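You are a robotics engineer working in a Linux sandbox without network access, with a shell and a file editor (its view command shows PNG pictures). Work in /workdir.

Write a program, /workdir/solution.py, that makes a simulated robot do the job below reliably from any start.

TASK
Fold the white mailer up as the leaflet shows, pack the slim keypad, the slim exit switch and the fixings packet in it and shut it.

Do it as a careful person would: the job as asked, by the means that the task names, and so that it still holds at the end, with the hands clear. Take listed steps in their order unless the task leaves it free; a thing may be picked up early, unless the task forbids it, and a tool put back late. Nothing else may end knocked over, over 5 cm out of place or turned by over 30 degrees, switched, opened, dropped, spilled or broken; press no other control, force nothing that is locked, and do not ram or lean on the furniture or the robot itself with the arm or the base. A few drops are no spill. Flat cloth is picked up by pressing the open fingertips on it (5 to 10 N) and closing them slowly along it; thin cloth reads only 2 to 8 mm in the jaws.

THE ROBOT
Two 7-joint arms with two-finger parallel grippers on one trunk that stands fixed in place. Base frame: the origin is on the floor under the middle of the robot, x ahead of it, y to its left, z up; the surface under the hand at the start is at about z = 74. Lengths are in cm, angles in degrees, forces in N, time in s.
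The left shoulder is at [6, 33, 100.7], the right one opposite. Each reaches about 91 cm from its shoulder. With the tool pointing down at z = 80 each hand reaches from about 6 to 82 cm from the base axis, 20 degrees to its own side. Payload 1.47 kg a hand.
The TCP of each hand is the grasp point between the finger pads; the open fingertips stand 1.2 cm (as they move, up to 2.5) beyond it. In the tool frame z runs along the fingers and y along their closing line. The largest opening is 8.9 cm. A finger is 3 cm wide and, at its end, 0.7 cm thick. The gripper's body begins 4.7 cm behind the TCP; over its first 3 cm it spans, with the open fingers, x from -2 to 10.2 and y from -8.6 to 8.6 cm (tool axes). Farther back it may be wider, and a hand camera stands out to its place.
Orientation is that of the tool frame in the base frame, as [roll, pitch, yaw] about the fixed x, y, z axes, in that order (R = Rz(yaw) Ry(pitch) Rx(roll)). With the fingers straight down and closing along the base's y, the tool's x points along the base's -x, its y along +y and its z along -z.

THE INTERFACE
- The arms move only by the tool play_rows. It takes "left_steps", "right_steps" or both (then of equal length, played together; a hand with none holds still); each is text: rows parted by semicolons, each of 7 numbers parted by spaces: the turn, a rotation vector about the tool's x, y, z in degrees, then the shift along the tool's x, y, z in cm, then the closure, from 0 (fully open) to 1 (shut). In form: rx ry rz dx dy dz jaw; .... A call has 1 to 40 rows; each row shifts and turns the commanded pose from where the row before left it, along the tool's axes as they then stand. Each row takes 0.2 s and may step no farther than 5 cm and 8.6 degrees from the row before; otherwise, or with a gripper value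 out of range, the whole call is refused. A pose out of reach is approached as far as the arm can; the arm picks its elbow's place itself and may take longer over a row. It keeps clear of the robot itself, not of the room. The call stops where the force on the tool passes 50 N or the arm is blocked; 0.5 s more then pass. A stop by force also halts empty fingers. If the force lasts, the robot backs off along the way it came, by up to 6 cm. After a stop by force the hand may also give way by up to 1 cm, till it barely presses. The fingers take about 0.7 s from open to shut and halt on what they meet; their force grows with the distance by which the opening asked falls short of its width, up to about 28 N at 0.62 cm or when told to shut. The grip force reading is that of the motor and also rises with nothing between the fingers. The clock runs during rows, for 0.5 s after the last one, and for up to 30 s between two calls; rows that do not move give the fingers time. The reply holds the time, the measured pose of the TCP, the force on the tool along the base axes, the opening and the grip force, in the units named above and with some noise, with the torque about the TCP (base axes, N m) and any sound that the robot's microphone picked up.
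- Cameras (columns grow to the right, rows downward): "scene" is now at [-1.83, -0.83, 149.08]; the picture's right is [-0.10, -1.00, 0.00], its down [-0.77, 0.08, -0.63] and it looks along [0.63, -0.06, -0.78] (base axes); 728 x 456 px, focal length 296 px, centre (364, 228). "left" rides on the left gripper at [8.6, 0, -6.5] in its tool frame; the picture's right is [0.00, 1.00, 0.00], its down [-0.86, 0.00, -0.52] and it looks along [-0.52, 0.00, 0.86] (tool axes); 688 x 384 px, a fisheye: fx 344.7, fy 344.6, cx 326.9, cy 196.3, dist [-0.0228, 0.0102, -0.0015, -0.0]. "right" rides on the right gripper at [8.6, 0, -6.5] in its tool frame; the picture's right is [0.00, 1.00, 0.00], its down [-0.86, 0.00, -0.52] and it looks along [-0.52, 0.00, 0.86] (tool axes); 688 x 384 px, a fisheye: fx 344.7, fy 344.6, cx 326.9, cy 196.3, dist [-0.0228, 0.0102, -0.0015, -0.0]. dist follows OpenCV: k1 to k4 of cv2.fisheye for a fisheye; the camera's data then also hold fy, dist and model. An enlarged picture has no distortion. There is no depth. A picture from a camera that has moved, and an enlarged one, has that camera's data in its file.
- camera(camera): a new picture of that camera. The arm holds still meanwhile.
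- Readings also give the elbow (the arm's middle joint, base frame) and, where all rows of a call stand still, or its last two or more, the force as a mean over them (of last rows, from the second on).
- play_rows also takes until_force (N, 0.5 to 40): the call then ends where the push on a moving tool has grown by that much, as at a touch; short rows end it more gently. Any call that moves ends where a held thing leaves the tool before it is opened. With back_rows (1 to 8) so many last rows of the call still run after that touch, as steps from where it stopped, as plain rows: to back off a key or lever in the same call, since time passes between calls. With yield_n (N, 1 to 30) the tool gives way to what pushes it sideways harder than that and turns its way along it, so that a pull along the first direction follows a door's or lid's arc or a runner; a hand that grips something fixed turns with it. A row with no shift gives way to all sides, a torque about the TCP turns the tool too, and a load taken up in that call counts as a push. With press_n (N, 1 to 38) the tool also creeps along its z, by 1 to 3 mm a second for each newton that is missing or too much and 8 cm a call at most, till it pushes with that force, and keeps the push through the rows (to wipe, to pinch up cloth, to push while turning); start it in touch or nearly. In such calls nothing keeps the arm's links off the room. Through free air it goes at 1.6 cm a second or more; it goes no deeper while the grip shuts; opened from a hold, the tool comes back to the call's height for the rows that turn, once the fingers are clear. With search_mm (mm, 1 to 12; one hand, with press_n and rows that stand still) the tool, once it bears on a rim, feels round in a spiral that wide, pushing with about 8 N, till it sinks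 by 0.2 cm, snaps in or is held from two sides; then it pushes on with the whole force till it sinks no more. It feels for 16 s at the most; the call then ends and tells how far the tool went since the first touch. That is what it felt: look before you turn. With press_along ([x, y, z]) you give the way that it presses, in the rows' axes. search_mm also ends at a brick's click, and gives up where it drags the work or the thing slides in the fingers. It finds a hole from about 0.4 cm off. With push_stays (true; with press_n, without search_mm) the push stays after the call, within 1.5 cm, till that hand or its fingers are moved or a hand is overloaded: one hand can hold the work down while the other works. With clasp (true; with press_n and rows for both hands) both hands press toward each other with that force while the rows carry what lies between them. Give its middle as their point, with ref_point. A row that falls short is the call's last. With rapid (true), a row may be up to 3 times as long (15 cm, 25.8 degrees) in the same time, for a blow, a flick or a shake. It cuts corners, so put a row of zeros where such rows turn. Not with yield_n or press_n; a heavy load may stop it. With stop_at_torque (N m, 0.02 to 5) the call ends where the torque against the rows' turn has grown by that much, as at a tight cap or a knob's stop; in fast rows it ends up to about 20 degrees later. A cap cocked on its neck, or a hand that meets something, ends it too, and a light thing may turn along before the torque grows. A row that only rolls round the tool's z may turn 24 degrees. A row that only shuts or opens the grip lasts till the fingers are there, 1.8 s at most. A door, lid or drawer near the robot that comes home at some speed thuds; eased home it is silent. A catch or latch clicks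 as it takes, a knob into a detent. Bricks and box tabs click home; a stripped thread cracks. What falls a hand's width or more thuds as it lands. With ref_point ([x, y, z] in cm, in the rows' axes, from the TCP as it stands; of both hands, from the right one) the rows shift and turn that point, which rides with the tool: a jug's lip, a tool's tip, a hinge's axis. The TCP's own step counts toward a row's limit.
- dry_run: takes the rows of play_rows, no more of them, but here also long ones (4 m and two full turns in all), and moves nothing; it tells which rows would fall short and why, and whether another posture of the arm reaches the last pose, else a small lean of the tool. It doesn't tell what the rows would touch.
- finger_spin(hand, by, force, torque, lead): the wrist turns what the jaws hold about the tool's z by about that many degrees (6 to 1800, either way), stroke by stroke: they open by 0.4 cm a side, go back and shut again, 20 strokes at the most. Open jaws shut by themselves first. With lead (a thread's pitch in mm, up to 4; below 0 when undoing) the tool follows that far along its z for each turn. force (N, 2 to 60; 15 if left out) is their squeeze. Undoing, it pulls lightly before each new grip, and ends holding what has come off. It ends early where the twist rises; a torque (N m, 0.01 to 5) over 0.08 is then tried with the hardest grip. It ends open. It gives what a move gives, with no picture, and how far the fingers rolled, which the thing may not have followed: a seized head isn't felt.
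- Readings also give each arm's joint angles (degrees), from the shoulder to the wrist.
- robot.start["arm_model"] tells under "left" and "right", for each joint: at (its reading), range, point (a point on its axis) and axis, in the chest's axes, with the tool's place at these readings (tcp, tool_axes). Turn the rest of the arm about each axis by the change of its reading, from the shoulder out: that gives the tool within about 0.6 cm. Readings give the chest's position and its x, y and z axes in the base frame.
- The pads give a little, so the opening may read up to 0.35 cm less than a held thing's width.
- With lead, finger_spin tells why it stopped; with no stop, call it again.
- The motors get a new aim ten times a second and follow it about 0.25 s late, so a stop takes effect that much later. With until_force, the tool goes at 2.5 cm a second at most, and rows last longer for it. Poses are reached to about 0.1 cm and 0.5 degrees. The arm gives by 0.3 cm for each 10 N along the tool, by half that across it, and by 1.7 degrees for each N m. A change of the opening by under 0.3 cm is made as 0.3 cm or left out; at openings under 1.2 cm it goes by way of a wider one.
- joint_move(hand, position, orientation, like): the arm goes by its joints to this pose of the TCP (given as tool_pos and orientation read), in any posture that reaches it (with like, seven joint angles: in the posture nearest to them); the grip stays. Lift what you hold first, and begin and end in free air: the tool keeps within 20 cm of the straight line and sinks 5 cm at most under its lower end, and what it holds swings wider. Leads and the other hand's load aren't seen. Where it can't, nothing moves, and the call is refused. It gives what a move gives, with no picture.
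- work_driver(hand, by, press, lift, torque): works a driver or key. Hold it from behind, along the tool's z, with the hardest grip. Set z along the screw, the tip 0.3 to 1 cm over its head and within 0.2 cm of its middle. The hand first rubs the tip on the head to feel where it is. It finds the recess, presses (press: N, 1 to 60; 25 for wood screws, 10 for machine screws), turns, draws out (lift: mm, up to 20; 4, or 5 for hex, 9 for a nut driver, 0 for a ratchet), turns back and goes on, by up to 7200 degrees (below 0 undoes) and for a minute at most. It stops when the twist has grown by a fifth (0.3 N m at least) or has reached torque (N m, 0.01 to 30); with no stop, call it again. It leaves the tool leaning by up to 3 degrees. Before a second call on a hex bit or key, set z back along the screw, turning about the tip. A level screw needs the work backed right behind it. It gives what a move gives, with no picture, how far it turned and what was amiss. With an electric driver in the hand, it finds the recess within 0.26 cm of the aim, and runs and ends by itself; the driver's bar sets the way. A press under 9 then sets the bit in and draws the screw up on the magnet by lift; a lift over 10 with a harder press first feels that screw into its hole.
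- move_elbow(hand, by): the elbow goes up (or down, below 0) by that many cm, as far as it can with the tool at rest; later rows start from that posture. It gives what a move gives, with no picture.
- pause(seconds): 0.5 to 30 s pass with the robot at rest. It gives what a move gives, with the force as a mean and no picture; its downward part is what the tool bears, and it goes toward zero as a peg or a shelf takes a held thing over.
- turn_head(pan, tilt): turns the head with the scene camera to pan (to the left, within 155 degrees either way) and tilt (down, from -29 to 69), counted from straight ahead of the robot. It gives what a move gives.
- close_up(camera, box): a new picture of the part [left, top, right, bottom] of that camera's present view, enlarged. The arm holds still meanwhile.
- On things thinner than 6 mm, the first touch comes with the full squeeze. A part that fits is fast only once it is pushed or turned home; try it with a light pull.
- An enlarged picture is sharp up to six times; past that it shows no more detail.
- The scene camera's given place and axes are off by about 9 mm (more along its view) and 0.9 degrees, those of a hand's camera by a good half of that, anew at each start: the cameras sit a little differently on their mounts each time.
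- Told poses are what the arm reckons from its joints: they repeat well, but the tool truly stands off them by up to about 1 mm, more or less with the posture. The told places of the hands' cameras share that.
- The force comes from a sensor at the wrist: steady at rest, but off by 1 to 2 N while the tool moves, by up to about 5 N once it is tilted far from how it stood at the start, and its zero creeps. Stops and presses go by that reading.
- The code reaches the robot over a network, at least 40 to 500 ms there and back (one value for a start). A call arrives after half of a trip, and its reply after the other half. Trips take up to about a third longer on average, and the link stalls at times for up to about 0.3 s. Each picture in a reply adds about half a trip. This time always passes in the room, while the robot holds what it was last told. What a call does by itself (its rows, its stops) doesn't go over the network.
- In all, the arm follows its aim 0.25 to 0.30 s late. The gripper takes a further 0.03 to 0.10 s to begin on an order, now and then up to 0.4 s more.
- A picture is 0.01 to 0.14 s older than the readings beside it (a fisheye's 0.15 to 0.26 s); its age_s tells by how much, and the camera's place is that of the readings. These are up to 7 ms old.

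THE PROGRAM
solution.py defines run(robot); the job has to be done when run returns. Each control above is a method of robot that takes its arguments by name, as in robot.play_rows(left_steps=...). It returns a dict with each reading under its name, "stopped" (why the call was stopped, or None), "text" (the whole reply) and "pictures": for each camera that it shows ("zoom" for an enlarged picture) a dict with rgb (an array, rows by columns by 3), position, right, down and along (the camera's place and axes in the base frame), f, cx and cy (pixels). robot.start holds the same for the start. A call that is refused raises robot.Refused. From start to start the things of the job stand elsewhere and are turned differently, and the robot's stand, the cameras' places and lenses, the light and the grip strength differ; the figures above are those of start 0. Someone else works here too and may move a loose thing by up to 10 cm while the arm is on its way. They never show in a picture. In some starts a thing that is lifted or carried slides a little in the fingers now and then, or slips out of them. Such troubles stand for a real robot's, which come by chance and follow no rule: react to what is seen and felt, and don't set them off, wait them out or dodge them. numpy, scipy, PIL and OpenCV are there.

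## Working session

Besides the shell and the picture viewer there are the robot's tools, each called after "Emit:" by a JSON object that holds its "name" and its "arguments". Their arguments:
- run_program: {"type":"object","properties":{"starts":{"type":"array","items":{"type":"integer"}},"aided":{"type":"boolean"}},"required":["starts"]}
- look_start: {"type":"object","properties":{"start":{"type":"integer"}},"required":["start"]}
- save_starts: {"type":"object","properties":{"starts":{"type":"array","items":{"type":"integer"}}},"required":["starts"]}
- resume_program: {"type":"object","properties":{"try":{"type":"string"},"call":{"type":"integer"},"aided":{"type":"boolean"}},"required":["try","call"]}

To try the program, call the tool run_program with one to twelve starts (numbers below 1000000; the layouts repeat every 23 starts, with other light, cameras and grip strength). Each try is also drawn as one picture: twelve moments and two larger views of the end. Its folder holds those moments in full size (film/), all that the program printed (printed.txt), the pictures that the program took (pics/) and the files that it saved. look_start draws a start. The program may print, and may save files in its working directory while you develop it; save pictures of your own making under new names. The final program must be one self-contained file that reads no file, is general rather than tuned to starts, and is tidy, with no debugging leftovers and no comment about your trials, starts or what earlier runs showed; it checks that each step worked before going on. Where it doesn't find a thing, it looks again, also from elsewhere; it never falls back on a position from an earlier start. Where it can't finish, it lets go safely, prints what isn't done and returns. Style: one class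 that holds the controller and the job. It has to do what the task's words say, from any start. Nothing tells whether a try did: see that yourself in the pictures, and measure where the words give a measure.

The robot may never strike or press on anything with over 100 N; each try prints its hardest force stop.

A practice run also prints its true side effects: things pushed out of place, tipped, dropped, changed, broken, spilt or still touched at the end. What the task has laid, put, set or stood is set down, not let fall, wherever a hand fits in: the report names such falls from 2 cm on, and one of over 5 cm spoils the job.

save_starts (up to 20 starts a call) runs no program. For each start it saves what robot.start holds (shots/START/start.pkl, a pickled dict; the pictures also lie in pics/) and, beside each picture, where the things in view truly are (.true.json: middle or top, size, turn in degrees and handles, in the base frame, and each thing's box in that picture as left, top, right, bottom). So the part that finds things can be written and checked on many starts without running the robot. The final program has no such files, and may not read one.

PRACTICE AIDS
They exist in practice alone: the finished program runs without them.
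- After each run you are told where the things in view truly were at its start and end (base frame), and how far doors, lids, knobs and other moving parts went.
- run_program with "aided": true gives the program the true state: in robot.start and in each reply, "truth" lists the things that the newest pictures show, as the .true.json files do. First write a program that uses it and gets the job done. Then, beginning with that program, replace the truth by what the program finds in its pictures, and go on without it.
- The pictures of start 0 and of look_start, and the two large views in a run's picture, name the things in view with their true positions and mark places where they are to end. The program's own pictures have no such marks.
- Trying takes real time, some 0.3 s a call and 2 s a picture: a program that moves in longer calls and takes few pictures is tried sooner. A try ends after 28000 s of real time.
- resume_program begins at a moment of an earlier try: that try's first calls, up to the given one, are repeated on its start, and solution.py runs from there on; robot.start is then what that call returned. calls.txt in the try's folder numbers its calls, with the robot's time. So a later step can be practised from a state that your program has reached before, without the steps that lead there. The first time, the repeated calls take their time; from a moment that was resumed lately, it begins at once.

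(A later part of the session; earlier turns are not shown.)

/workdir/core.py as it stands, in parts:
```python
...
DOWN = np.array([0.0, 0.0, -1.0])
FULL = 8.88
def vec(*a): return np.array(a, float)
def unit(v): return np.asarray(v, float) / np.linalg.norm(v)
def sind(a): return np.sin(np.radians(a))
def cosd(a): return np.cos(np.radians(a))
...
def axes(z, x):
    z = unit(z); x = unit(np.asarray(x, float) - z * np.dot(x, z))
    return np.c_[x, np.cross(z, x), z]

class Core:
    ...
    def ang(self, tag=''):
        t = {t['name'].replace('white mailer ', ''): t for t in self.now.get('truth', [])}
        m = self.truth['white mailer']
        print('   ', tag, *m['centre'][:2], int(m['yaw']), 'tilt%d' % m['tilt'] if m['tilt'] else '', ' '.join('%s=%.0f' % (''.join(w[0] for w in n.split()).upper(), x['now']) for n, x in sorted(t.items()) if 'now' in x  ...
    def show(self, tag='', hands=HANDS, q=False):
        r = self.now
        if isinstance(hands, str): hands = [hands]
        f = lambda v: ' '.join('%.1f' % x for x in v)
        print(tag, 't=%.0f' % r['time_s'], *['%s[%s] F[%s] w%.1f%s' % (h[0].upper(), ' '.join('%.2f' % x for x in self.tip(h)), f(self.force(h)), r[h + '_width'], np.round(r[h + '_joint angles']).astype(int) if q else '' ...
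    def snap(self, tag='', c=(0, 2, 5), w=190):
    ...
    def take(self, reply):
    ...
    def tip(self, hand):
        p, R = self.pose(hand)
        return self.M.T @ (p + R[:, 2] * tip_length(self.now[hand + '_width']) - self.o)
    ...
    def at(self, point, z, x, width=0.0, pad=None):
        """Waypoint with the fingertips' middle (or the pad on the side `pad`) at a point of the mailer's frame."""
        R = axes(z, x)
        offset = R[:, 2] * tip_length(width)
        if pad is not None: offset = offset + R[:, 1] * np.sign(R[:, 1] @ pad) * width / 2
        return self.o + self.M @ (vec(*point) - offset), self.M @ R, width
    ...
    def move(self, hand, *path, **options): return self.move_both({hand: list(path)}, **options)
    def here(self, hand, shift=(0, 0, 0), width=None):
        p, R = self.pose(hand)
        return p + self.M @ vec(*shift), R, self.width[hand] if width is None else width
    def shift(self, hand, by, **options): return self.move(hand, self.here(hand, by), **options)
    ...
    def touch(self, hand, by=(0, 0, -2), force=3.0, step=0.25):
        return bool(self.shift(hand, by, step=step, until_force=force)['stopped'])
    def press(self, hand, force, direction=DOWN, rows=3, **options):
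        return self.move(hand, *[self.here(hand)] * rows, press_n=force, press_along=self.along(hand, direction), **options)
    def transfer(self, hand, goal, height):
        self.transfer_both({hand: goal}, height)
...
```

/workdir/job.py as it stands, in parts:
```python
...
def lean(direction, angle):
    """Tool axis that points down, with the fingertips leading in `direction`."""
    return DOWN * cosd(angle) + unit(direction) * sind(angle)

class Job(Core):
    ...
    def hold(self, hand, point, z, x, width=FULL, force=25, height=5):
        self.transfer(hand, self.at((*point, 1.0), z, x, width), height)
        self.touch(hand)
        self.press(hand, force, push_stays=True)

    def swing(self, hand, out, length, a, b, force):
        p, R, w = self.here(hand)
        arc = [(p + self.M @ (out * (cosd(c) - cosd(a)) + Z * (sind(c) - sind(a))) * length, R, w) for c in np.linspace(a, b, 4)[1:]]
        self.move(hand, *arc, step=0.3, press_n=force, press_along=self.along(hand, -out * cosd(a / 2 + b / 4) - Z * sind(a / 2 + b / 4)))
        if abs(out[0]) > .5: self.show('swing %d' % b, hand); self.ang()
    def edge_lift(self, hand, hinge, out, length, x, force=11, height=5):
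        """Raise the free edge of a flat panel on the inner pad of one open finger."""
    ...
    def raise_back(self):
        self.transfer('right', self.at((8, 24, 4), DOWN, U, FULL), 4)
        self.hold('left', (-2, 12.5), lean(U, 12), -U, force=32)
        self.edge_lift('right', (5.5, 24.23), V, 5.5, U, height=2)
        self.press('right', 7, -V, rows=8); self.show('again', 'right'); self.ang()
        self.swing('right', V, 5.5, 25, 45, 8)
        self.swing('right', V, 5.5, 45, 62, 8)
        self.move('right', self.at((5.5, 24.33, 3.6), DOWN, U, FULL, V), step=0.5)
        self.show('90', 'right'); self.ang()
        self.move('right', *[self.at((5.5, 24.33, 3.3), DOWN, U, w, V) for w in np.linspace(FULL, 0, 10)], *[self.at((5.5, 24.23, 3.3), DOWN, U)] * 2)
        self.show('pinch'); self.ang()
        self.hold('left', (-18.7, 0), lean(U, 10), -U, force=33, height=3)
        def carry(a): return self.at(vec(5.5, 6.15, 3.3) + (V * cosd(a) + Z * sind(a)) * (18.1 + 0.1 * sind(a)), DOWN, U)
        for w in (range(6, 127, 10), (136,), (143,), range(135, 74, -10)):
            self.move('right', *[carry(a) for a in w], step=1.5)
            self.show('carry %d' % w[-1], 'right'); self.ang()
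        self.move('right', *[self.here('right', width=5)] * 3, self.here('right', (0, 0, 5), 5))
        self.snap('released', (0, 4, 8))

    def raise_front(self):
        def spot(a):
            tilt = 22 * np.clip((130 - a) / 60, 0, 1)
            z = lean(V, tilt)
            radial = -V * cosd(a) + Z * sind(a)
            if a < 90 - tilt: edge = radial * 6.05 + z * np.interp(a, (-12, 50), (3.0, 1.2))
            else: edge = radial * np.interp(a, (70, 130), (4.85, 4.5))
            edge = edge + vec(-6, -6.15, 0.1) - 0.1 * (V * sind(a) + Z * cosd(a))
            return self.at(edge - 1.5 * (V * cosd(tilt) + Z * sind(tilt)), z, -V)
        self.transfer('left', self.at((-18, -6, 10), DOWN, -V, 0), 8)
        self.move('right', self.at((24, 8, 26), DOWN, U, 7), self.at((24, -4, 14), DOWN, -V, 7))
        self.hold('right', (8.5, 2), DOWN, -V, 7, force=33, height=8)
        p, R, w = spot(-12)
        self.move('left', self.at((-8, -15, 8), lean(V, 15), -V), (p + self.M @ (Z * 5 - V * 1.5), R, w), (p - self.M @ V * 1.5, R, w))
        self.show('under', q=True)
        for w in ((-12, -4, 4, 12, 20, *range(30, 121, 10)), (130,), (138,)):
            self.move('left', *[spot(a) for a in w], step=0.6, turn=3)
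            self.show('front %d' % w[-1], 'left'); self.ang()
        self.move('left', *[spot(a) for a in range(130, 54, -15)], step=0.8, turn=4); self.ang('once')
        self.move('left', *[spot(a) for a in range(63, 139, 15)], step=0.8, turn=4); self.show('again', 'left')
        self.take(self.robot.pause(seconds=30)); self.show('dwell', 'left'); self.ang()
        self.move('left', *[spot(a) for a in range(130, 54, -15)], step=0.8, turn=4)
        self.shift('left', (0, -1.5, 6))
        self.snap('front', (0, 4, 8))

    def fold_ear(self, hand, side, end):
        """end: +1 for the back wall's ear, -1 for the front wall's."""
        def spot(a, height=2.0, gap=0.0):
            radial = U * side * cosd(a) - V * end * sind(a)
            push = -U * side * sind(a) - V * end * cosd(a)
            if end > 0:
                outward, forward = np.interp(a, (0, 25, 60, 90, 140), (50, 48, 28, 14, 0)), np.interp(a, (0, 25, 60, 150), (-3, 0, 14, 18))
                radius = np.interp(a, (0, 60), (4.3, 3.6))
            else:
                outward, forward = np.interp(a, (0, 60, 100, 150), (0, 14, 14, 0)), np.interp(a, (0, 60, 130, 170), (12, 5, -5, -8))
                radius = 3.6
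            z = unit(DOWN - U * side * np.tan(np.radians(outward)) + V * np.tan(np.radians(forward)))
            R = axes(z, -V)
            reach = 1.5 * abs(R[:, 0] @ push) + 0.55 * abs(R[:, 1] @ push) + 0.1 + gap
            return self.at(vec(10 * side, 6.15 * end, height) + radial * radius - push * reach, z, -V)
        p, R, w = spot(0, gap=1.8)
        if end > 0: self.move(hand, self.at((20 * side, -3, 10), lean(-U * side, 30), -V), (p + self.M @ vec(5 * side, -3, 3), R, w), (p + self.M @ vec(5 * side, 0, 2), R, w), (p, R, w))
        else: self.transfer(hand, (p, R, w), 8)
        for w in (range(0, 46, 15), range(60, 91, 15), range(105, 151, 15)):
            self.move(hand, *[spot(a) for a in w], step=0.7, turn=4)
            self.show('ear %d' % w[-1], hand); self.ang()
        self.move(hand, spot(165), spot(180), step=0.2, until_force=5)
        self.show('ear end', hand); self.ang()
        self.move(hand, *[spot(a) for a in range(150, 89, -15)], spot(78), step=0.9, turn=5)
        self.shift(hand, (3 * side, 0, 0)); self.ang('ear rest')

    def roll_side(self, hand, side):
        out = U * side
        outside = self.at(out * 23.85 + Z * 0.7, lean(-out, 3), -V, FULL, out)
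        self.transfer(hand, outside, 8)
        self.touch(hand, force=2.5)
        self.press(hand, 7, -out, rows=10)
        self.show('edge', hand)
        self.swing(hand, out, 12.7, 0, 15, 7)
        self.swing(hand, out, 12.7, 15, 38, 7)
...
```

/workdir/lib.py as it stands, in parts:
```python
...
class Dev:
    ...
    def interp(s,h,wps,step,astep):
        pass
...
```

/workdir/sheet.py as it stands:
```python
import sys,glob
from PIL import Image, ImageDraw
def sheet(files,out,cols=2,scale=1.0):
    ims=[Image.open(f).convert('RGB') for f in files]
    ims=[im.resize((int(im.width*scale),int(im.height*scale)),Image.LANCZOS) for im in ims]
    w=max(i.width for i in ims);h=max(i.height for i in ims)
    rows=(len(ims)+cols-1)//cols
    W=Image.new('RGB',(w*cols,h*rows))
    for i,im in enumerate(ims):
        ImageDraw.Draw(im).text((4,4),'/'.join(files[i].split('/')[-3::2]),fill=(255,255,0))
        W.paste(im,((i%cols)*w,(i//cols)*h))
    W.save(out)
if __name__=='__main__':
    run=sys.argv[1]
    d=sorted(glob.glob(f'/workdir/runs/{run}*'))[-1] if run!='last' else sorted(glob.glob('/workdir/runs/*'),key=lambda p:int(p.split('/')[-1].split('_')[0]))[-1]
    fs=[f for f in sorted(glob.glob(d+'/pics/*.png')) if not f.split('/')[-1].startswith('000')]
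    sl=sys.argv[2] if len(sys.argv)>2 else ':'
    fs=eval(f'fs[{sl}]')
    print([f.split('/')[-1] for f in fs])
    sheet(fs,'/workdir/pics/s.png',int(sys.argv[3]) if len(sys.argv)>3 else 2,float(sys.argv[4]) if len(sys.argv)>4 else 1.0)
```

Emit:
{"name": "resume_program", "arguments": {"try": "023_start0", "call": 59, "aided": true}}

```text
start 0: the program ran to its end; ended at 538 s after 28 calls; force stops 0; side effects: mb box is still touched; mb box right side is still touched; picture: runs/024_start0/film.png
truly, at the start (base frame, cm): white mailer middle [54.0, -1.3, 74.1], turned -93.0 degrees; slim keypad middle [58.5, 37.0, 74.8], turned 156.0 degrees; white mailer inside top [54.4, -1.4, 74.3], turned -93.0 degrees; slim exit switch middle [47.3, -33.1, 74.8], turned -26.0 degrees; fixings packet middle [67.3, -23.6, 74.8], turned -59.0 degrees; white mailer right inner wall middle [52.8, -21.4, 74.1], turned to 0.0 degrees (shut 90.0, open 0.0); white mailer right wall top middle [53.0, -18.1, 74.1], turned to 0.0 degrees (shut 90.0, open 0.0); white mailer right outer wall middle [53.2, -14.7, 74.1], turned to 0.0 degrees (shut 90.0, open 0.0); white mailer right front ear middle [44.2, -13.5, 74.1], turned to -0.0 degrees (shut 90.0, open 0.0); white mailer right back ear middle [62.3, -14.6, 74.1], turned to 0.0 degrees (shut 90.0, open 0.0); white mailer front wall middle [44.8, -0.8, 74.1], turned to 0.0 degrees (shut 90.0, open 0.0); white mailer right lid wing middle [71.6, -13.9, 74.1], turned to 0.0 degrees (shut 90.0, open 0.0); white mailer left front ear middle [45.7, 11.9, 74.1], turned to -0.0 degrees (shut 90.0, open 0.0); white mailer back wall middle [63.2, -1.9, 74.1], turned to -0.0 degrees (shut 90.0, open 0.0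); white mailer left outer wall middle [54.8, 12.0, 74.1], turned to 0.0 degrees (shut 90.0, open 0.0); white mailer left wall top middle [55.0, 15.4, 74.1], turned to 0.0 degrees (shut 90.0, open 0.0)
truly, at the end (base frame, cm): white mailer middle [45.6, -6.6, 74.1], turned -92.0 degrees; slim keypad middle [58.5, 37.0, 74.8], turned 156.0 degrees; white mailer inside top [46.0, -6.6, 74.3], turned -92.0 degrees; slim exit switch middle [50.1, -46.0, 74.8], turned 90.0 degrees; fixings packet middle [67.3, -23.7, 74.8], turned -59.0 degrees; white mailer right outer wall middle [45.1, -20.0, 74.1], turned to -0.0 degrees (shut 90.0, open 0.0); white mailer right back ear middle [52.4, -19.6, 76.8], turned to -1.2 degrees (shut 90.0, open 0.0); white mailer front wall middle [38.8, -6.3, 77.1], turned to 78.0 degrees (shut 90.0, open 0.0); white mailer right wall top middle [44.9, -23.4, 74.1], turned to 0.1 degrees (shut 90.0, open 0.0); white mailer left front ear middle [39.3, 6.4, 77.0], turned to 0.1 degrees (shut 90.0, open 0.0); white mailer back wall middle [52.9, -6.9, 77.0], turned to 67.3 degrees (shut 90.0, open 0.0); white mailer right front ear middle [38.3, -19.1, 77.0], turned to 0.1 degrees (shut 90.0, open 0.0); white mailer right inner wall middle [44.8, -26.7, 74.2], turned to 0.0 degrees (shut 90.0, open 0.0); white mailer right lid wing middle [55.9, -18.5, 85.5], turned to 0.0 degrees (shut 90.0, open 0.0); white mailer lid middle [56.3, -7.0, 85.3], turned to 1.0 degrees (shut 90.0, open 0.0); white mailer left outer wall middle [46.1, 6.8, 74.2], turned to 0.0 degrees (shut 90.0, open 0.0)
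truly, parts that move: white mailer right inner wall turns from 90 (shut) to 0 (open) degrees: 0 at the start, 0 to 0 on the way, 0 at the end; white mailer right wall top turns from 90 (shut) to 0 (open) degrees: 0 at the start, 0 to 0.1 on the way, 0.1 at the end; white mailer right outer wall turns from 90 (shut) to 0 (open) degrees: 0 at the start, 0 to 0 on the way, -0 at the end; white mailer right front ear turns from 90 (shut) to 0 (open) degrees: -0 at the start, -0 to 0.2 on the way, 0.1 at the end; white mailer right back ear turns from 90 (shut) to 0 (open) degrees: 0 at the start, -1.3 to 0 on the way, -1.2 at the end; white mailer front wall turns from 90 (shut) to 0 (open) degrees: 0 at the start, 0 to 132.5 on the way, 78 at the end; white mailer right lid wing turns from 90 (shut) to 0 (open) degrees: 0 at the start, 0 to 0.1 on the way, 0 at the end; white mailer left front ear turns from 90 (shut) to 0 (open) degrees: -0 at the start, -0 to 0.2 on the way, 0.1 at the end
s t=163 L[-6.25 -10.61 3.08] F[0.5 0.8 0.3] w0.0 R[8.40 2.52 0.24] F[3.2 -7.5 33.3] w7.4
     45.4 -6.7 -92  BW=67 FW=68 L=1 RBE=-1
    top 45.4 -6.7 -92  BW=67 FW=131 RBE=-1
dwell t=166 L[-6.01 -4.41 3.36] F[0.2 -2.0 3.3] w0.0
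    rest 45.4 -6.7 -92  BW=67 FW=71 L=1 RBE=-1
    top 45.4 -6.7 -92  BW=67 FW=131 RBE=-1
dwell t=173 L[-5.94 -4.42 3.39] F[-0.5 -1.8 2.4] w0.0
    rest 45.4 -6.7 -92  BW=67 FW=72 L=1 RBE=-1
    top 45.4 -6.7 -92  BW=67 FW=132 RBE=-1
dwell t=179 L[-5.89 -4.36 3.25] F[0.0 -1.7 3.5] w0.0
    rest 45.4 -6.7 -92  BW=67 FW=74 L=1 RBE=-1
    top 45.4 -6.7 -92  BW=67 FW=130 RBE=-1
dwell t=191 L[-5.95 -4.46 3.31] F[0.8 -1.8 2.5] w0.0
    rest 45.4 -6.7 -92  BW=67 FW=76 L=1 RBE=-1
    top 45.4 -6.7 -92  BW=67 FW=131 RBE=-1
dwell t=208 L[-5.93 -4.45 3.27] F[0.3 -1.4 2.6] w0.0
    rest 45.4 -6.7 -92  BW=67 FW=77 L=1 RBE=-1
    top 45.4 -6.7 -92  BW=67 FW=132 RBE=-1
dwell t=245 L[-5.99 -4.35 3.30] F[0.6 -1.0 2.7] w0.0
    rest 45.5 -6.7 -92  BW=67 FW=78 L=1 RBE=-1
    top 45.5 -6.7 -92  BW=67 FW=130 RBE=-1
dwell t=313 L[-5.98 -4.39 3.35] F[0.6 -1.1 2.1] w0.0
    rest 45.5 -6.6 -92  BW=67 FW=78 RBE=-1
    top 45.5 -6.6 -92  BW=67 FW=130 RBE=-1
dwell t=442 L[-5.96 -4.35 3.29] F[-0.4 -0.7 2.2] w0.0
    rest 45.6 -6.6 -92  BW=67 FW=78 RBE=-1
    wait 45.6 -6.6 -92  BW=67 FW=78 RBE=-1
    wait 45.6 -6.6 -92  BW=67 FW=78 RBE=-1
    wait 45.6 -6.6 -92  BW=67 FW=78 RBE=-1
```

```bash
cd /workdir; python3 - <<'EOF'
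import re
s=open('job.py').read()
s=s.replace("""        self.touch(hand)
        self.press(hand, force, push_stays=True)
""","""        self.touch(hand)
        self.anchor = hand, self.tip(hand)
        self.press(hand, force, push_stays=True)
        self.follow()
    def follow(self):
        hand, spot = self.anchor
        self.o = self.o + self.M @ ((self.tip(hand) - spot) * (1, 1, 0))
    def wait(self, seconds): return self.take(self.robot.pause(seconds=seconds))
""")
s=s.replace("""        for w in (range(6, 127, 10), (136,), (143,), range(135, 74, -10)):
            self.move('right', *[carry(a) for a in w], step=1.5)
            self.show('carry %d' % w[-1], 'right'); self.ang()
""","""        self.move('right', *[carry(a) for a in (*range(6, 137, 10), 143)], step=1.5)
        self.wait(20); self.show('carry', 'right'); self.ang()
        self.move('right', *[carry(a) for a in range(135, 84, -10)], step=1.5)
""")
a=s.index("        self.show('under', q=True)"); b=s.index("        self.move('left', *[spot(a) for a in range(130, 54, -15)], step=0.8, turn=4)\n        self.shift")
s=s[:a]+"""        self.follow()
        self.move('left', *[spot(a) for a in (-12, -4, 4, 12, 20, *range(30, 131, 10), 139)], step=0.6, turn=3)
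        self.wait(20); self.show('dwell', 'left'); self.ang()
"""+s[b:]
a=s.index("    def fold_ear"); b=s.index("    def roll_side")
s=s[:a]+'''    def fold_ear(self, hand, side, end):
        """end: +1 for the back wall's ear, -1 for the front wall's."""
        self.follow()
        def spot(a, height=1.6, gap=0.0):
            radial = U * side * cosd(a) - V * end * sind(a)
            push = -U * side * sind(a) - V * end * cosd(a)
            if end > 0:
                outward, forward = np.interp(a, (0, 25, 60, 90, 140), (50, 48, 28, 16, 14)), np.interp(a, (0, 25, 60, 150), (-3, 0, 14, 18))
                radius = np.interp(a, (0, 60, 90, 135), (4.3, 3.6, 4.2, 5.3))
            else:
                outward, forward = np.interp(a, (0, 60, 100, 150), (0, 14, 16, 14)), np.interp(a, (0, 60, 130), (12, 5, -9))
                radius = np.interp(a, (60, 90, 135), (3.6, 4.2, 5.3))
            z = unit(DOWN - U * side * np.tan(np.radians(outward)) + V * np.tan(np.radians(forward)))
            R = axes(z, -V)
            reach = 1.5 * abs(R[:, 0] @ push) + 0.55 * abs(R[:, 1] @ push) + 0.1 + gap
            return self.at(vec(10 * side, 6.3 * end, height) + radial * radius - push * reach, z, -V)
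        p, R, w = spot(0, gap=1.8)
        if end > 0: self.move(hand, self.at((20 * side, -3, 10), lean(-U * side, 30), -V), (p + self.M @ vec(5 * side, -3, 3), R, w), (p + self.M @ vec(5 * side, 0, 2), R, w), (p, R, w))
        else: self.transfer(hand, (p, R, w), 8)
        for w in (range(0, 91, 15), (105, 120, 133, 145)):
            self.move(hand, *[spot(a) for a in w], step=0.7, turn=4)
            self.show('ear %d' % w[-1], hand); self.ang()
        self.wait(8)
        self.shift(hand, (0, -2.8 * end, 0), step=0.5); self.ang('off')
        self.shift(hand, (side, 0, 8))

'''+s[b:]
open('job.py','w').write(s)
EOF
cat > solution.py <<'EOF'
import sys; sys.path.insert(0,'/workdir')
from job import *
def run(robot):
    j=Job(robot)
    j.raise_back()
    j.raise_front()
    j.fold_ear('left',-1,-1)
    j.fold_ear('left',-1,1)
    j.snap('',(0,4,8))
    j.follow()
    j.roll_side('left',-1)
EOF
```

```text
(no output)
```

Emit:
{"name": "resume_program", "arguments": {"try": "014_start0", "call": 20, "aided": true}}

```text
start 0: the program ran to its end; ended at 294 s after 71 calls; force stops 0; side effects: mb box is still touched; mb box right side is still touched; picture: runs/025_start0/film.png
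truly, at the start (base frame, cm): white mailer middle [54.0, -1.3, 74.1], turned -93.0 degrees; slim keypad middle [58.5, 37.0, 74.8], turned 156.0 degrees; white mailer inside top [54.4, -1.4, 74.3], turned -93.0 degrees; slim exit switch middle [47.3, -33.1, 74.8], turned -26.0 degrees; fixings packet middle [67.3, -23.6, 74.8], turned -59.0 degrees; white mailer right inner wall middle [52.8, -21.4, 74.1], turned to 0.0 degrees (shut 90.0, open 0.0); white mailer right wall top middle [53.0, -18.1, 74.1], turned to 0.0 degrees (shut 90.0, open 0.0); white mailer right outer wall middle [53.2, -14.7, 74.1], turned to 0.0 degrees (shut 90.0, open 0.0); white mailer right front ear middle [44.2, -13.5, 74.1], turned to -0.0 degrees (shut 90.0, open 0.0); white mailer right back ear middle [62.3, -14.6, 74.1], turned to 0.0 degrees (shut 90.0, open 0.0); white mailer front wall middle [44.8, -0.8, 74.1], turned to 0.0 degrees (shut 90.0, open 0.0); white mailer right lid wing middle [71.6, -13.9, 74.1], turned to 0.0 degrees (shut 90.0, open 0.0); white mailer left front ear middle [45.7, 11.9, 74.1], turned to -0.0 degrees (shut 90.0, open 0.0); white mailer back wall middle [63.2, -1.9, 74.1], turned to -0.0 degrees (shut 90.0, open 0.0); white mailer left outer wall middle [54.8, 12.0, 74.1], turned to 0.0 degrees (shut 90.0, open 0.0); white mailer left wall top middle [55.0, 15.4, 74.1], turned to 0.0 degrees (shut 90.0, open 0.0)
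truly, at the end (base frame, cm): white mailer middle [46.2, -6.6, 74.1], turned -94.0 degrees; slim keypad middle [58.5, 37.0, 74.8], turned 156.0 degrees; white mailer inside top [46.6, -6.7, 74.3], turned -94.0 degrees; slim exit switch middle [50.1, -46.0, 74.8], turned 90.0 degrees; fixings packet middle [67.4, -23.9, 74.8], turned -60.0 degrees; white mailer right outer wall middle [45.4, -20.0, 74.1], turned to -0.0 degrees (shut 90.0, open 0.0); white mailer right back ear middle [52.2, -19.8, 77.0], turned to -1.2 degrees (shut 90.0, open 0.0); white mailer left front ear middle [42.0, 3.9, 77.9], turned to 85.4 degrees (shut 90.0, open 0.0); white mailer left back ear middle [51.0, 3.9, 77.5], turned to 72.1 degrees (shut 90.0, open 0.0); white mailer right wall top middle [45.1, -23.4, 74.1], turned to 0.1 degrees (shut 90.0, open 0.0); white mailer left lid wing middle [55.6, 4.3, 86.1], turned to 0.0 degrees (shut 90.0, open 0.0); white mailer back wall middle [52.9, -7.0, 77.2], turned to 78.6 degrees (shut 90.0, open 0.0); white mailer right front ear middle [38.0, -18.9, 76.8], turned to 0.0 degrees (shut 90.0, open 0.0); white mailer left outer wall middle [47.0, 6.7, 74.2], turned to 0.0 degrees (shut 90.0, open 0.0); white mailer right inner wall middle [44.9, -26.7, 74.2], turned to 0.0 degrees (shut 90.0, open 0.0); white mailer right lid wing middle [54.2, -18.6, 86.1], turned to 0.0 degrees (shut 90.0, open 0.0)
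truly, parts that move: white mailer right inner wall turns from 90 (shut) to 0 (open) degrees: 0 at the start, 0 to 0 on the way, 0 at the end; white mailer right wall top turns from 90 (shut) to 0 (open) degrees: 0 at the start, 0 to 0.1 on the way, 0.1 at the end; white mailer right outer wall turns from 90 (shut) to 0 (open) degrees: 0 at the start, 0 to 0.1 on the way, -0 at the end; white mailer right front ear turns from 90 (shut) to 0 (open) degrees: -0 at the start, -0 to -0 on the way, 0 at the end; white mailer right back ear turns from 90 (shut) to 0 (open) degrees: 0 at the start, -1.2 to 0 on the way, -1.2 at the end; white mailer front wall turns from 90 (shut) to 0 (open) degrees: 0 at the start, 0 to 131.9 on the way, 65.9 at the end; white mailer right lid wing turns from 90 (shut) to 0 (open) degrees: 0 at the start, 0 to 0.1 on the way, 0 at the end; white mailer left front ear turns from 90 (shut) to 0 (open) degrees: -0 at the start, -0 to 144.4 on the way, 85.4 at the end
2 5.2 0.3] w8.9
     45.0 -6.6 -92  TF=89
pinch t=94 L[-1.85 12.55 0.57] F[-7.0 -7.7 31.5] w9.0 R[5.58 23.99 3.23] F[-0.9 -0.0 2.5] w0.3
     45.0 -6.6 -92  TF=89
carry t=132 R[5.58 -8.36 14.19] F[4.0 -0.9 3.2] w0.3
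     45.1 -6.9 -91  LBE=-3 L=9 TF=-55
    released 45.1 -6.9 -91  BW=79 LBE=-1 L=1 TF=-4
dwell t=200 L[-5.87 -4.33 3.38] F[-0.4 -1.0 2.6] w0.0
     45.8 -6.7 -93  BW=78 FW=132 RBE=-1
    front 45.8 -6.7 -93  BW=78 FW=78 L=1 RBE=-1
ear 90 t=211 L[-10.66 -2.08 1.63] F[-1.5 0.3 -0.1] w0.0
     45.8 -6.7 -93  BW=78 FW=80 LBE=-1 LFE=96 RBE=-1
ear 145 t=214 L[-6.57 -1.89 1.68] F[-0.5 1.0 -0.6] w0.0
     45.8 -6.7 -93  BW=78 FW=76 LBE=-1 LFE=144 RBE=-1
    off 45.9 -6.7 -93  BW=78 FW=75 LBE=-1 LFE=86 RBE=-1
ear 90 t=235 L[-10.77 2.02 1.66] F[-0.8 0.6 -0.2] w0.0
     45.9 -6.7 -93  BW=77 LBE=92 LFE=85 RBE=-1
ear 145 t=237 L[-6.51 2.04 1.64] F[-0.8 0.5 0.1] w0.0
     45.9 -6.7 -93  BW=72 FW=75 LBE=139 LFE=85 RBE=-1
    off 45.9 -6.7 -92  BW=70 FW=63 LBE=82 LFE=87 RBE=-1
     45.9 -6.7 -92  BW=70 FW=63 LBE=82 LFE=84 RBE=-1
edge t=258 L[-18.37 0.10 0.30] F[-6.6 0.4 0.5] w8.9
swing 15 t=261 L[-17.73 0.07 3.53] F[-5.3 0.6 0.0] w8.9
     45.9 -6.7 -92  BW=70 LBE=82 LFE=84 LIW=9 LOW=6 LWT=10 RBE=-1
swing 38 t=265 L[-13.30 0.04 7.55] F[-0.2 -0.0 -1.0] w8.9
     45.9 -6.7 -92  BW=70 LBE=82 LFE=84 LIW=-2 LWT=3 RBE=-1
    rest 45.9 -6.7 -92  BW=70 LBE=82 LFE=84 LIW=-2 LWT=3 RBE=-1
raise 55 t=274 L[-17.76 -0.12 8.18] F[-0.8 0.4 -0.4] w2.0
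     45.9 -6.7 -92  BW=70 LBE=82 LFE=84 LIW=-2 LWT=3 RBE=-1
raise 85 t=276 L[-13.65 0.10 8.95] F[-0.7 0.2 -0.5] w5.0
     45.9 -6.7 -92  BW=70 LBE=82 LFE=84 LIW=-2 LWT=3 RBE=-1
roll 45 t=279 L[-9.13 -0.04 7.60] F[-0.8 0.6 -0.5] w5.3
     45.9 -6.7 -92  BW=70 LBE=82 LFE=84 LWT=3 RBE=-1
roll 90 t=282 L[-8.06 0.01 5.52] F[-0.9 0.6 -0.6] w5.2
     45.9 -6.7 -92  BW=70 LBE=82 LFE=84 LWT=3 RBE=-1
roll 120 t=285 L[-8.45 0.04 4.23] F[0.1 0.5 -0.8] w4.2
     45.9 -6.7 -92  BW=70 FW=63 LBE=82 LFE=84 LWT=3 RBE=-1
roll 150 t=286 L[-9.05 -0.03 2.83] F[0.1 -0.5 0.6] w2.8
     45.9 -6.7 -92  BW=72 FW=66 LBE=98 LFE=100 LIW=-2 LWT=3 RBE=-1
pinch t=288 L[-9.63 -0.37 1.82] F[-0.7 -6.2 3.8] w1.7
0.6
     46.0 -6.7 -93  BW=82 FW=66 LBE=93 LFE=97 LIW=-2 LWT=3 RBE=-1
pinch t=290 L[-9.87 -0.08 2.10] F[-1.2 -8.3 5.3] w0.9
0.7
     46.2 -6.6 -93  BW=82 LBE=89 LFE=93 LIW=-2 LWT=3 RBE=-1
pinch t=292 L[-10.12 -0.05 2.16] F[-1.3 -8.9 7.7] w0.3
8.1
     46.2 -6.6 -94  BW=82 LBE=86 LFE=88 LIW=-2 LWT=3 RBE=-1
    rolled 46.2 -6.6 -94  BW=79 LBE=72 LFE=85 RBE=-1
```

```bash
cd /workdir; python3 - <<'EOF'
s=open('job.py').read()
a=s.index("    def roll_side")
s=s[:a]+'''    def raise_side(self, hand, side):
        self.follow()
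        out = U * side
        hinge = out * 16.77
        outside = self.at(hinge + Z * 0.7 + out * 7.1, lean(-out, 3), -V, FULL, out)
        self.transfer(hand, outside, 8)
        self.touch(hand, force=2.5)
        self.press(hand, 7, -out, rows=10)
        self.show('edge', hand)
        self.swing(hand, out, 6.3, 0, 20, 8)
        self.swing(hand, out, 6.3, 20, 45, 8)
        self.move(hand, self.here(hand, out * 2.2 - Z * 1.2), outside, step=1.0)
        self.ang('rest')
        self.press(hand, 6, -out, rows=10); self.show('again', hand); self.ang()
        self.swing(hand, out, 6.3, 25, 45, 6)
        self.swing(hand, out, 6.3, 45, 62, 6)
        self.move(hand, self.at(hinge + out * 0.1 + Z * 3.8, DOWN, -V, FULL, out), step=0.5)
        self.show('90', hand); self.ang()
        self.move(hand, *[self.at(hinge + out * 0.1 + Z * 3.6, DOWN, -V, w, out) for w in np.linspace(FULL, 0, 10)], *[self.at(hinge + Z * 3.6, DOWN, -V)] * 2)
        self.show('pinch', hand); self.ang()
        for w in (range(10, 31, 10), range(40, 61, 10), (70, 80, 88)):
            self.move(hand, *[self.at(out * (10.32 + 6.45 * cosd(a)) + Z * (3.6 + 6.2 * sind(a)), DOWN, -V) for a in w], step=0.6)
            self.show('carry %d' % w[-1], hand); self.ang()
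        self.wait(8)
        self.move(hand, *[self.here(hand, width=5)] * 3, self.here(hand, (0, 0, 5), 5))
        self.snap('up', (0, 4, 8))

    def roll_side(self, hand, side):
        self.follow()
        out = U * side
        z = lean(-out, 45)
        def trail(u, height): return self.at(out * u + Z * height, z, -V, 5.2, out)
        self.move(hand, self.at(out * 24 + Z * 15, lean(-out, 20), -V, 5.2), trail(27, 5), step=3)
        for u in (16, 13, 10.6):
            self.move(hand, trail(u, 4.6), step=1)
            self.show('raise %d' % u, hand); self.ang()
        def roll(b):
            inner = out * (10.0 - 4.3 * sind(b)) + Z * (6.35 + 4.3 * cosd(b))
            d = inner - (out * 10.5 + Z * 4.6)
            tilt = np.degrees(np.arctan2(d[2], -d @ out))
            return self.at(inner, lean(-out, max(tilt, 0)), -V, np.linalg.norm(d) if tilt > 0 else -d @ out, -out)
        for w in ((65, 75, 90), (105, 120), (135, 150)):
            self.move(hand, *[roll(b) for b in w], step=0.5, turn=3)
            self.show('roll %d' % w[-1], hand); self.ang()
        for w in (1.6, 1.0, 0.6):
            self.move(hand, *[self.at(out * 10.45 + Z * 2.0, DOWN, -V, w, out)] * 4, step=0.5)
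            self.show('pinch %.1f' % self.now[hand + '_grasp_force'], hand); self.ang()
        self.move(hand, *[self.at(out * 10 + Z * 2.5, DOWN, -V, 4)] * 3, self.at(out * 10 + Z * 9, DOWN, -V, 4))
        self.snap('rolled', (0, 4, 8))
'''
open('job.py','w').write(s)
s=open('core.py').read()
s=s.replace("""        print('   ', tag, *m['centre'][:2]""","""        print(' ', tag, *m['centre'][:2]""")
s=s.replace("""if 'now' in x and abs(x['now']) > 1))""","""if 'now' in x and abs(x['now']) > 2))""")
open('core.py','w').write(s)
EOF
cat runs/025_start0/calls.txt | awk '{printf "%s:%s ", $1,$2} END {print ""}'
cat > solution.py <<'EOF'
import sys; sys.path.insert(0,'/workdir')
from job import *
def run(robot):
    j=Job(robot)
    j.anchor='right',j.tip('right')
    j.fold_ear('left',-1,1)
    j.fold_ear('left',-1,-1)
    j.raise_side('left',-1)
    j.roll_side('left',-1)
EOF
```

```text
1:2.1 2:6.4 3:10.7 4:15.2 5:17.4 6:21.6 7:23.3 8:25.3 9:28.3 10:30.0 11:31.8 12:33.2 13:37.0 14:38.0 15:39.6 16:41.3 17:43.1 18:44.5 19:45.9 20:47.0 21:55.5 22:64.4 23:65.4 24:67.0 25:68.3 26:70.3 27:72.2 28:74.8 29:77.5 30:80.1 31:82.2 32:84.6 33:87.3 34:89.3 35:91.1 36:94.3 37:95.5 38:98.5 39:99.9 40:101.3 41:110.1 42:111.6 43:132.4 44:136.6 45:139.6 46:139.9 47:140.4 48:141.9 49:150.7 50:151.9 51:161.3 52:164.3 53:166.1 54:168.0 55:170.7 56:179.1 57:199.9 58:202.9 59:204.1 60:204.4 61:207.0 62:211.2 63:213.6 64:222.4 65:224.4 66:226.6 67:230.2 68:234.8 69:237.2 70:246.0 71:248.0 72:250.2 73:250.5 74:253.3 75:254.9 76:257.8 77:261.0 78:265.4 79:267.4 80:271.2 81:274.0 82:276.0 83:279.2 84:282.4 85:284.8 86:286.4 87:288.5 88:290.1 89:291.7 90:293.5 91:293.8 
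```

Emit:
{"name": "resume_program", "arguments": {"try": "025_start0", "call": 59, "aided": true}}

```text
start 0: the program ran to its end; ended at 324 s after 42 calls; force stops 2, the hardest at 54 N; side effects: mb box is still touched; mb box right side is still touched; mb box left inner is still touched; picture: runs/026_start0/film.png
truly, at the start (base frame, cm): white mailer middle [54.0, -1.3, 74.1], turned -93.0 degrees; slim keypad middle [58.5, 37.0, 74.8], turned 156.0 degrees; white mailer inside top [54.4, -1.4, 74.3], turned -93.0 degrees; slim exit switch middle [47.3, -33.1, 74.8], turned -26.0 degrees; fixings packet middle [67.3, -23.6, 74.8], turned -59.0 degrees; white mailer right inner wall middle [52.8, -21.4, 74.1], turned to 0.0 degrees (shut 90.0, open 0.0); white mailer right wall top middle [53.0, -18.1, 74.1], turned to 0.0 degrees (shut 90.0, open 0.0); white mailer right outer wall middle [53.2, -14.7, 74.1], turned to 0.0 degrees (shut 90.0, open 0.0); white mailer right front ear middle [44.2, -13.5, 74.1], turned to -0.0 degrees (shut 90.0, open 0.0); white mailer right back ear middle [62.3, -14.6, 74.1], turned to 0.0 degrees (shut 90.0, open 0.0); white mailer front wall middle [44.8, -0.8, 74.1], turned to 0.0 degrees (shut 90.0, open 0.0); white mailer right lid wing middle [71.6, -13.9, 74.1], turned to 0.0 degrees (shut 90.0, open 0.0); white mailer left front ear middle [45.7, 11.9, 74.1], turned to -0.0 degrees (shut 90.0, open 0.0); white mailer back wall middle [63.2, -1.9, 74.1], turned to -0.0 degrees (shut 90.0, open 0.0); white mailer left outer wall middle [54.8, 12.0, 74.1], turned to 0.0 degrees (shut 90.0, open 0.0); white mailer left wall top middle [55.0, 15.4, 74.1], turned to 0.0 degrees (shut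 90.0, open 0.0)
truly, at the end (base frame, cm): white mailer middle [46.0, -5.5, 74.1], turned -93.0 degrees; slim keypad middle [58.5, 37.0, 74.8], turned 156.0 degrees; white mailer inside top [46.4, -5.5, 74.3], turned -93.0 degrees; slim exit switch middle [50.1, -46.0, 74.8], turned 90.0 degrees; fixings packet middle [67.4, -23.9, 74.8], turned -60.0 degrees; white mailer left inner wall middle [46.6, 6.1, 81.9], turned to 70.8 degrees (shut 90.0, open 0.0); white mailer right outer wall middle [45.4, -18.9, 74.1], turned to -0.0 degrees (shut 90.0, open 0.0); white mailer right back ear middle [52.3, -18.6, 77.0], turned to -1.2 degrees (shut 90.0, open 0.0); white mailer left wall top middle [46.7, 8.3, 79.6], turned to 10.3 degrees (shut 90.0, open 0.0); white mailer right wall top middle [45.2, -22.3, 74.2], turned to 0.1 degrees (shut 90.0, open 0.0); white mailer left front ear middle [42.4, 4.9, 77.6], turned to 84.1 degrees (shut 90.0, open 0.0); white mailer left back ear middle [50.8, 4.5, 77.6], turned to 84.7 degrees (shut 90.0, open 0.0); white mailer left outer wall middle [46.6, 6.5, 76.7], turned to 57.0 degrees (shut 90.0, open 0.0); white mailer left lid wing middle [55.7, 5.5, 86.0], turned to 0.0 degrees (shut 90.0, open 0.0); white mailer right front ear middle [38.6, -17.9, 77.0], turned to 0.0 degrees (shut 90.0, open 0.0); white mailer back wall middle [52.9, -5.9, 77.1], turned to 75.9 degrees (shut 90.0, open 0.0)
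truly, parts that move: white mailer right inner wall turns from 90 (shut) to 0 (open) degrees: 0 at the start, 0 to 0 on the way, 0 at the end; white mailer right wall top turns from 90 (shut) to 0 (open) degrees: 0 at the start, 0 to 0.1 on the way, 0.1 at the end; white mailer right outer wall turns from 90 (shut) to 0 (open) degrees: 0 at the start, 0 to 0.1 on the way, -0 at the end; white mailer right front ear turns from 90 (shut) to 0 (open) degrees: -0 at the start, -0 to -0 on the way, 0 at the end; white mailer right back ear turns from 90 (shut) to 0 (open) degrees: 0 at the start, -1.2 to 0 on the way, -1.2 at the end; white mailer front wall turns from 90 (shut) to 0 (open) degrees: 0 at the start, 0 to 131.9 on the way, 74.9 at the end; white mailer right lid wing turns from 90 (shut) to 0 (open) degrees: 0 at the start, 0 to 0.1 on the way, 0.1 at the end; white mailer left front ear turns from 90 (shut) to 0 (open) degrees: -0 at the start, -0 to 142.5 on the way, 84.1 at the end
   45.9 -6.7 -92  BW=73 LBE=83 LFE=84 LIW=9 LWT=9
swing 45 t=264 L[-16.62 0.06 4.75] F[-5.3 0.6 1.4] w8.9
   45.9 -6.7 -92  BW=73 LBE=83 LFE=84 LIW=31 LWT=17
  rest 45.9 -6.7 -92  BW=73 LBE=83 LFE=84 LIW=11 LWT=3
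again t=269 L[-18.36 -0.03 0.86] F[-5.3 -0.2 0.3] w8.9
   45.9 -6.7 -92  BW=73 LBE=83 LFE=84 LIW=11 LWT=3
swing 45 t=272 L[-17.52 0.01 2.86] F[-6.1 -0.5 1.9] w8.9
   45.9 -6.7 -92  BW=73 LBE=83 LFE=84 LIW=24 LWT=11
swing 62 t=274 L[-16.22 0.04 4.18] F[-4.4 0.3 1.6] w8.9
   45.9 -6.7 -92  BW=73 LBE=83 LFE=84 LIW=37 LWT=17
90 t=277 L[-12.31 -0.04 3.81] F[-3.2 1.5 0.3] w8.9
   45.9 -6.7 -92  BW=73 LBE=85 LFE=84 LIW=77 LOW=6 LWT=16
pinch t=280 L[-17.03 0.00 3.48] F[-6.5 -1.1 0.4] w0.3
   45.9 -6.7 -92  BW=73 LBE=69 LFE=68 LIW=75 LOW=3 LWT=12
carry 30 t=282 L[-15.95 0.01 6.75] F[-6.3 0.7 2.0] w0.3
   45.9 -6.7 -92  BW=73 LBE=69 LFE=68 LIW=49 LOW=33 LWT=9
carry 60 t=284 L[-13.38 0.05 9.05] F[-4.1 0.9 2.9] w0.3
   45.9 -6.7 -92  BW=73 LBE=79 LFE=80 LIW=24 LOW=63 LWT=4
carry 88 t=286 L[-10.50 0.07 9.80] F[-2.6 4.6 0.3] w0.3
   45.9 -6.7 -92  BW=73 LBE=89 LFE=89 LOW=88
  up 45.9 -6.7 -92  BW=73 FW=75 LIW=23 LWT=5
raise 16 t=305 L[-14.15 0.07 6.44] F[-1.0 0.4 -0.4] w5.0
   45.9 -6.7 -92  BW=73 LBE=85 LFE=84 LIW=26 LOW=73 LWT=6
raise 13 t=307 L[-11.10 -0.02 6.48] F[-1.0 0.5 0.8] w5.3
   45.9 -6.7 -92  BW=73 LBE=90 LFE=90 LIW=34 LOW=90 LWT=8
raise 10 t=308 L[-8.83 -0.01 6.41] F[-2.0 0.9 0.5] w5.3
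   45.9 -6.7 -92  BW=73 LBE=101 LFE=102 LIW=50 LOW=93 LWT=12
roll 90 t=311 L[-8.02 -0.01 5.47] F[-1.2 0.0 0.5] w5.1
   45.9 -6.7 -92  BW=73 LBE=96 LFE=96 LIW=81 LOW=92 LWT=16
roll 120 t=314 L[-8.34 0.02 4.43] F[-0.3 -0.2 4.1] w4.2
   45.9 -6.7 -92  BW=73 LBE=91 LFE=91 LIW=108 LOW=90 LWT=15
roll 150 t=316 L[-8.55 0.04 4.22] F[-1.1 -7.6 30.9] w4.0
   45.9 -6.7 -92  BW=73 LBE=90 LFE=90 LIW=112 LOW=90 LWT=16
   STOP stopped in row 5 (left hand): the force on the tool passed its limit at 54 N (the readings are from after the stop); the
pinch 23.3 t=317 L[-8.69 0.18 3.98] F[-2.4 0.5 2.0] w3.8
   46.0 -6.6 -93  BW=74 LBE=89 LFE=90 LIW=111 LOW=90 LWT=19
pinch 24.8 t=320 L[-8.72 0.19 3.79] F[8.2 -1.1 28.0] w3.7
   46.0 -6.7 -93  BW=75 LBE=89 LFE=90 LIW=112 LOW=90 LWT=22
   STOP stopped in row 6 (left hand): the force on the tool passed its limit at 53 N (the readings are from after the stop); the
pinch 25.5 t=322 L[-8.96 0.43 3.57] F[-4.2 1.3 4.1] w3.5
   46.2 -6.5 -93  BW=76 LBE=89 LFE=89 LIW=111 LOW=89 LWT=26
  rolled 46.0 -5.5 -93  BW=76 LBE=85 LFE=84 LIW=71 LOW=57 LWT=10
```

```bash
cd /workdir; cat runs/026_start0/calls.txt | tail -42 | awk '{printf "%s:%s ", $1,$2} END {print ""}'; head -20 runs/026_start0/printed.txt; ls runs/026_start0/film; python3 sheet.py 026 : 2 1.0
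```

```text
60:209.0 61:214.4 62:217.6 63:226.4 64:228.4 65:229.8 66:232.2 67:236.5 68:238.9 69:247.7 70:249.7 71:251.1 72:253.7 73:255.5 74:258.4 75:261.1 76:264.3 77:266.3 78:269.1 79:271.7 80:274.3 81:276.7 82:279.9 83:282.1 84:284.1 85:286.2 86:295.0 87:297.6 88:297.9 89:298.4 90:301.3 91:304.6 92:306.7 93:308.1 94:311.4 95:313.8 96:315.6 97:317.3 98:319.7 99:321.7 100:323.6 101:324.0 
ear 90 t=214 L[-10.63 2.00 1.57] F[-1.0 0.2 0.4] w0.0
   45.8 -6.7 -93  BW=78 LBE=97
ear 145 t=218 L[-6.50 2.06 1.64] F[-0.6 -0.1 -0.2] w0.0
   45.8 -6.7 -93  BW=73 FW=78 LBE=142
  off 45.9 -6.7 -93  BW=73 FW=78 LBE=85
ear 90 t=236 L[-10.69 -2.05 1.59] F[-1.4 0.2 -0.4] w0.0
   45.9 -6.7 -93  BW=73 FW=80 LBE=85 LFE=97
ear 145 t=239 L[-6.57 -1.91 1.70] F[-0.8 0.5 -0.6] w0.0
   45.9 -6.7 -93  BW=73 FW=76 LBE=85 LFE=142
  off 45.9 -6.7 -92  BW=73 FW=76 LBE=83 LFE=84
edge t=258 L[-18.56 0.03 0.25] F[-6.7 -0.4 1.7] w8.9
swing 20 t=261 L[-18.18 0.05 2.32] F[-7.6 -1.7 0.4] w8.9
   45.9 -6.7 -92  BW=73 LBE=83 LFE=84 LIW=9 LWT=9
swing 45 t=264 L[-16.62 0.06 4.75] F[-5.3 0.6 1.4] w8.9
   45.9 -6.7 -92  BW=73 LBE=83 LFE=84 LIW=31 LWT=17
  rest 45.9 -6.7 -92  BW=73 LBE=83 LFE=84 LIW=11 LWT=3
again t=269 L[-18.36 -0.03 0.86] F[-5.3 -0.2 0.3] w8.9
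   45.9 -6.7 -92  BW=73 LBE=83 LFE=84 LIW=11 LWT=3
swing 45 t=272 L[-17.52 0.01 2.86] F[-6.1 -0.5 1.9] w8.9
   45.9 -6.7 -92  BW=73 LBE=83 LFE=84 LIW=24 LWT=11
00_46s.png
01_64s.png
02_77s.png
03_91s.png
04_110s.png
05_140s.png
06_171s.png
07_214s.png
08_239s.png
09_269s.png
10_298s.png
11_324s.png
['117_scene.png', '118_zoom.png', '131_zoom.png']
```

View /workdir/pics/s.png

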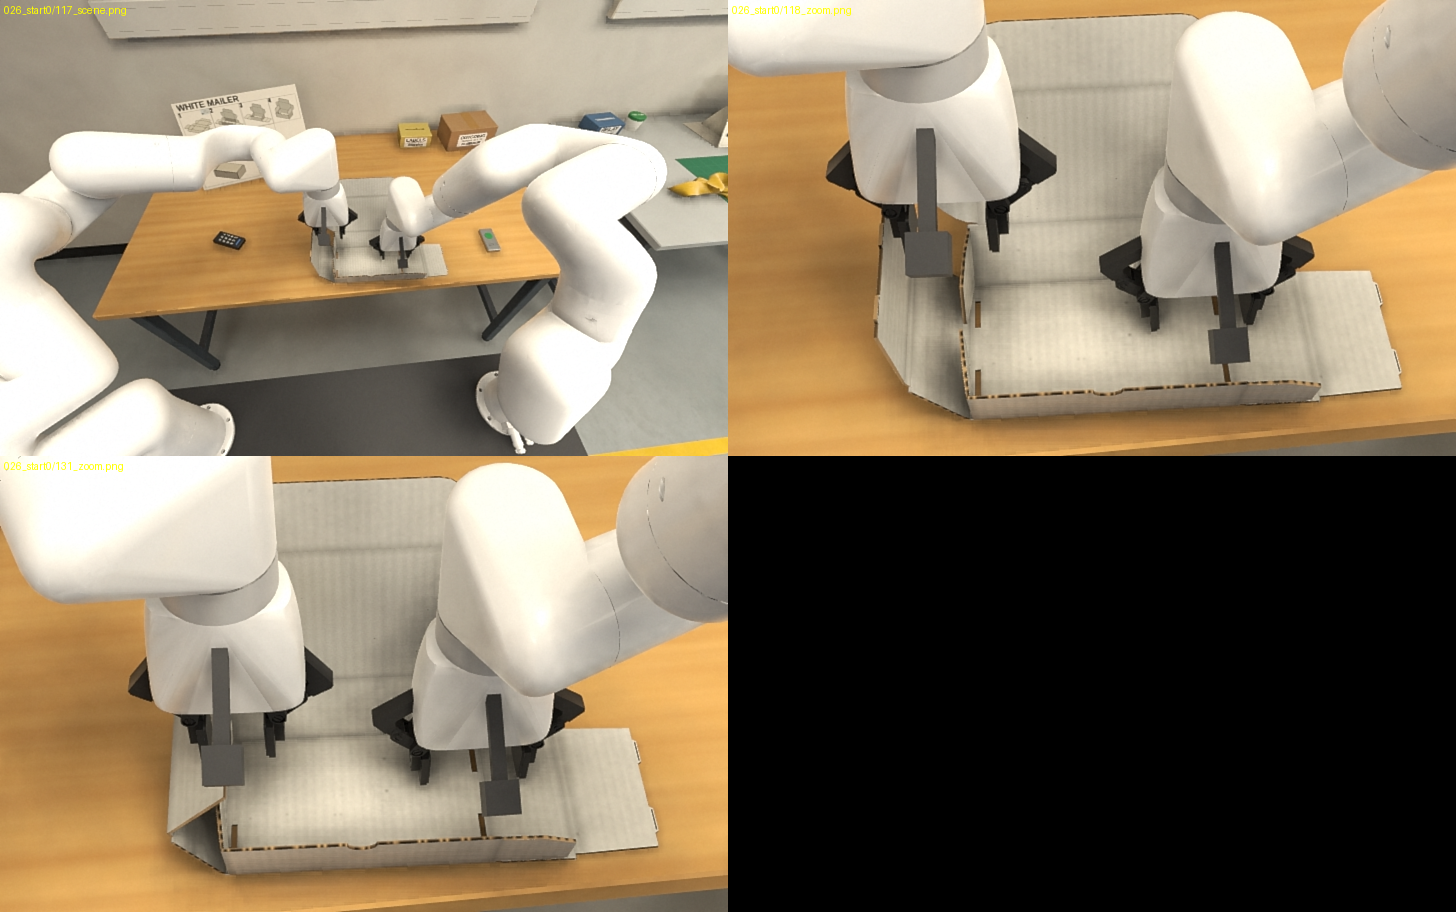

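```bash
cd /workdir; python3 - <<'EOF'
s=open('job.py').read()
s+='''
    def clamp_ears(self, hand, side):
        self.follow()
        self.move(hand, self.here(hand, (0, 0, 2.0)), step=1.5)
        p = lambda z, w: self.at((10 * side, 0, z), DOWN, -V, w)
        self.move(hand, p(1.6, 4), p(1.6, 2), *[p(1.6, 0)] * 4)
        self.show('clamp', hand); self.ang()
        self.touch(hand, (0, 0, -2), force=8)
        self.anchor = hand, self.tip(hand)
        self.press(hand, 25, push_stays=True)
        self.show('clamp', hand); self.ang()
'''
s=s.replace("""            self.show('ear %d' % w[-1], hand); self.ang()
""","")
s=s.replace("""        if abs(out[0]) > .5: self.show('swing %d' % b, hand); self.ang()
""","")
s=s.replace("""        for w in (range(10, 31, 10), range(40, 61, 10), (70, 80, 88)):
            self.move(hand, *[self.at(out * (10.32 + 6.45 * cosd(a)) + Z * (3.6 + 6.2 * sind(a)), DOWN, -V) for a in w], step=0.6)
            self.show('carry %d' % w[-1], hand); self.ang()
""","""        self.move(hand, *[self.at(out * (10.32 + 6.45 * cosd(a)) + Z * (3.6 + 6.2 * sind(a)), DOWN, -V) for a in (*range(10, 81, 10), 88)], step=0.6)
        self.show('carry', hand); self.ang()
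""")
s=s.replace("""        for w in (range(0, 91, 15), (105, 120, 133, 145)):
            self.move(hand, *[spot(a) for a in w], step=0.7, turn=4)
""","""        self.move(hand, *[spot(a) for a in (*range(0, 121, 15), 133, 145)], step=0.7, turn=4)
""")
open('job.py','w').write(s)
EOF
cat > solution.py <<'EOF'
import sys; sys.path.insert(0,'/workdir')
from job import *
def run(robot):
    j=Job(robot)
    j.hold('left',(-9.5,0),DOWN,-V,5,force=30,height=8)
    j.move('right',j.here('right',(0,0,2)),j.at((10,0,10),DOWN,-V,7),j.at((20,-3,10),DOWN,-V,0))
    j.fold_ear('right',1,1)
    j.fold_ear('right',1,-1)
    j.raise_side('right',1)
    j.clamp_ears('left',-1)
    j.roll_side('right',1)
EOF
```

```text
(no output)
```

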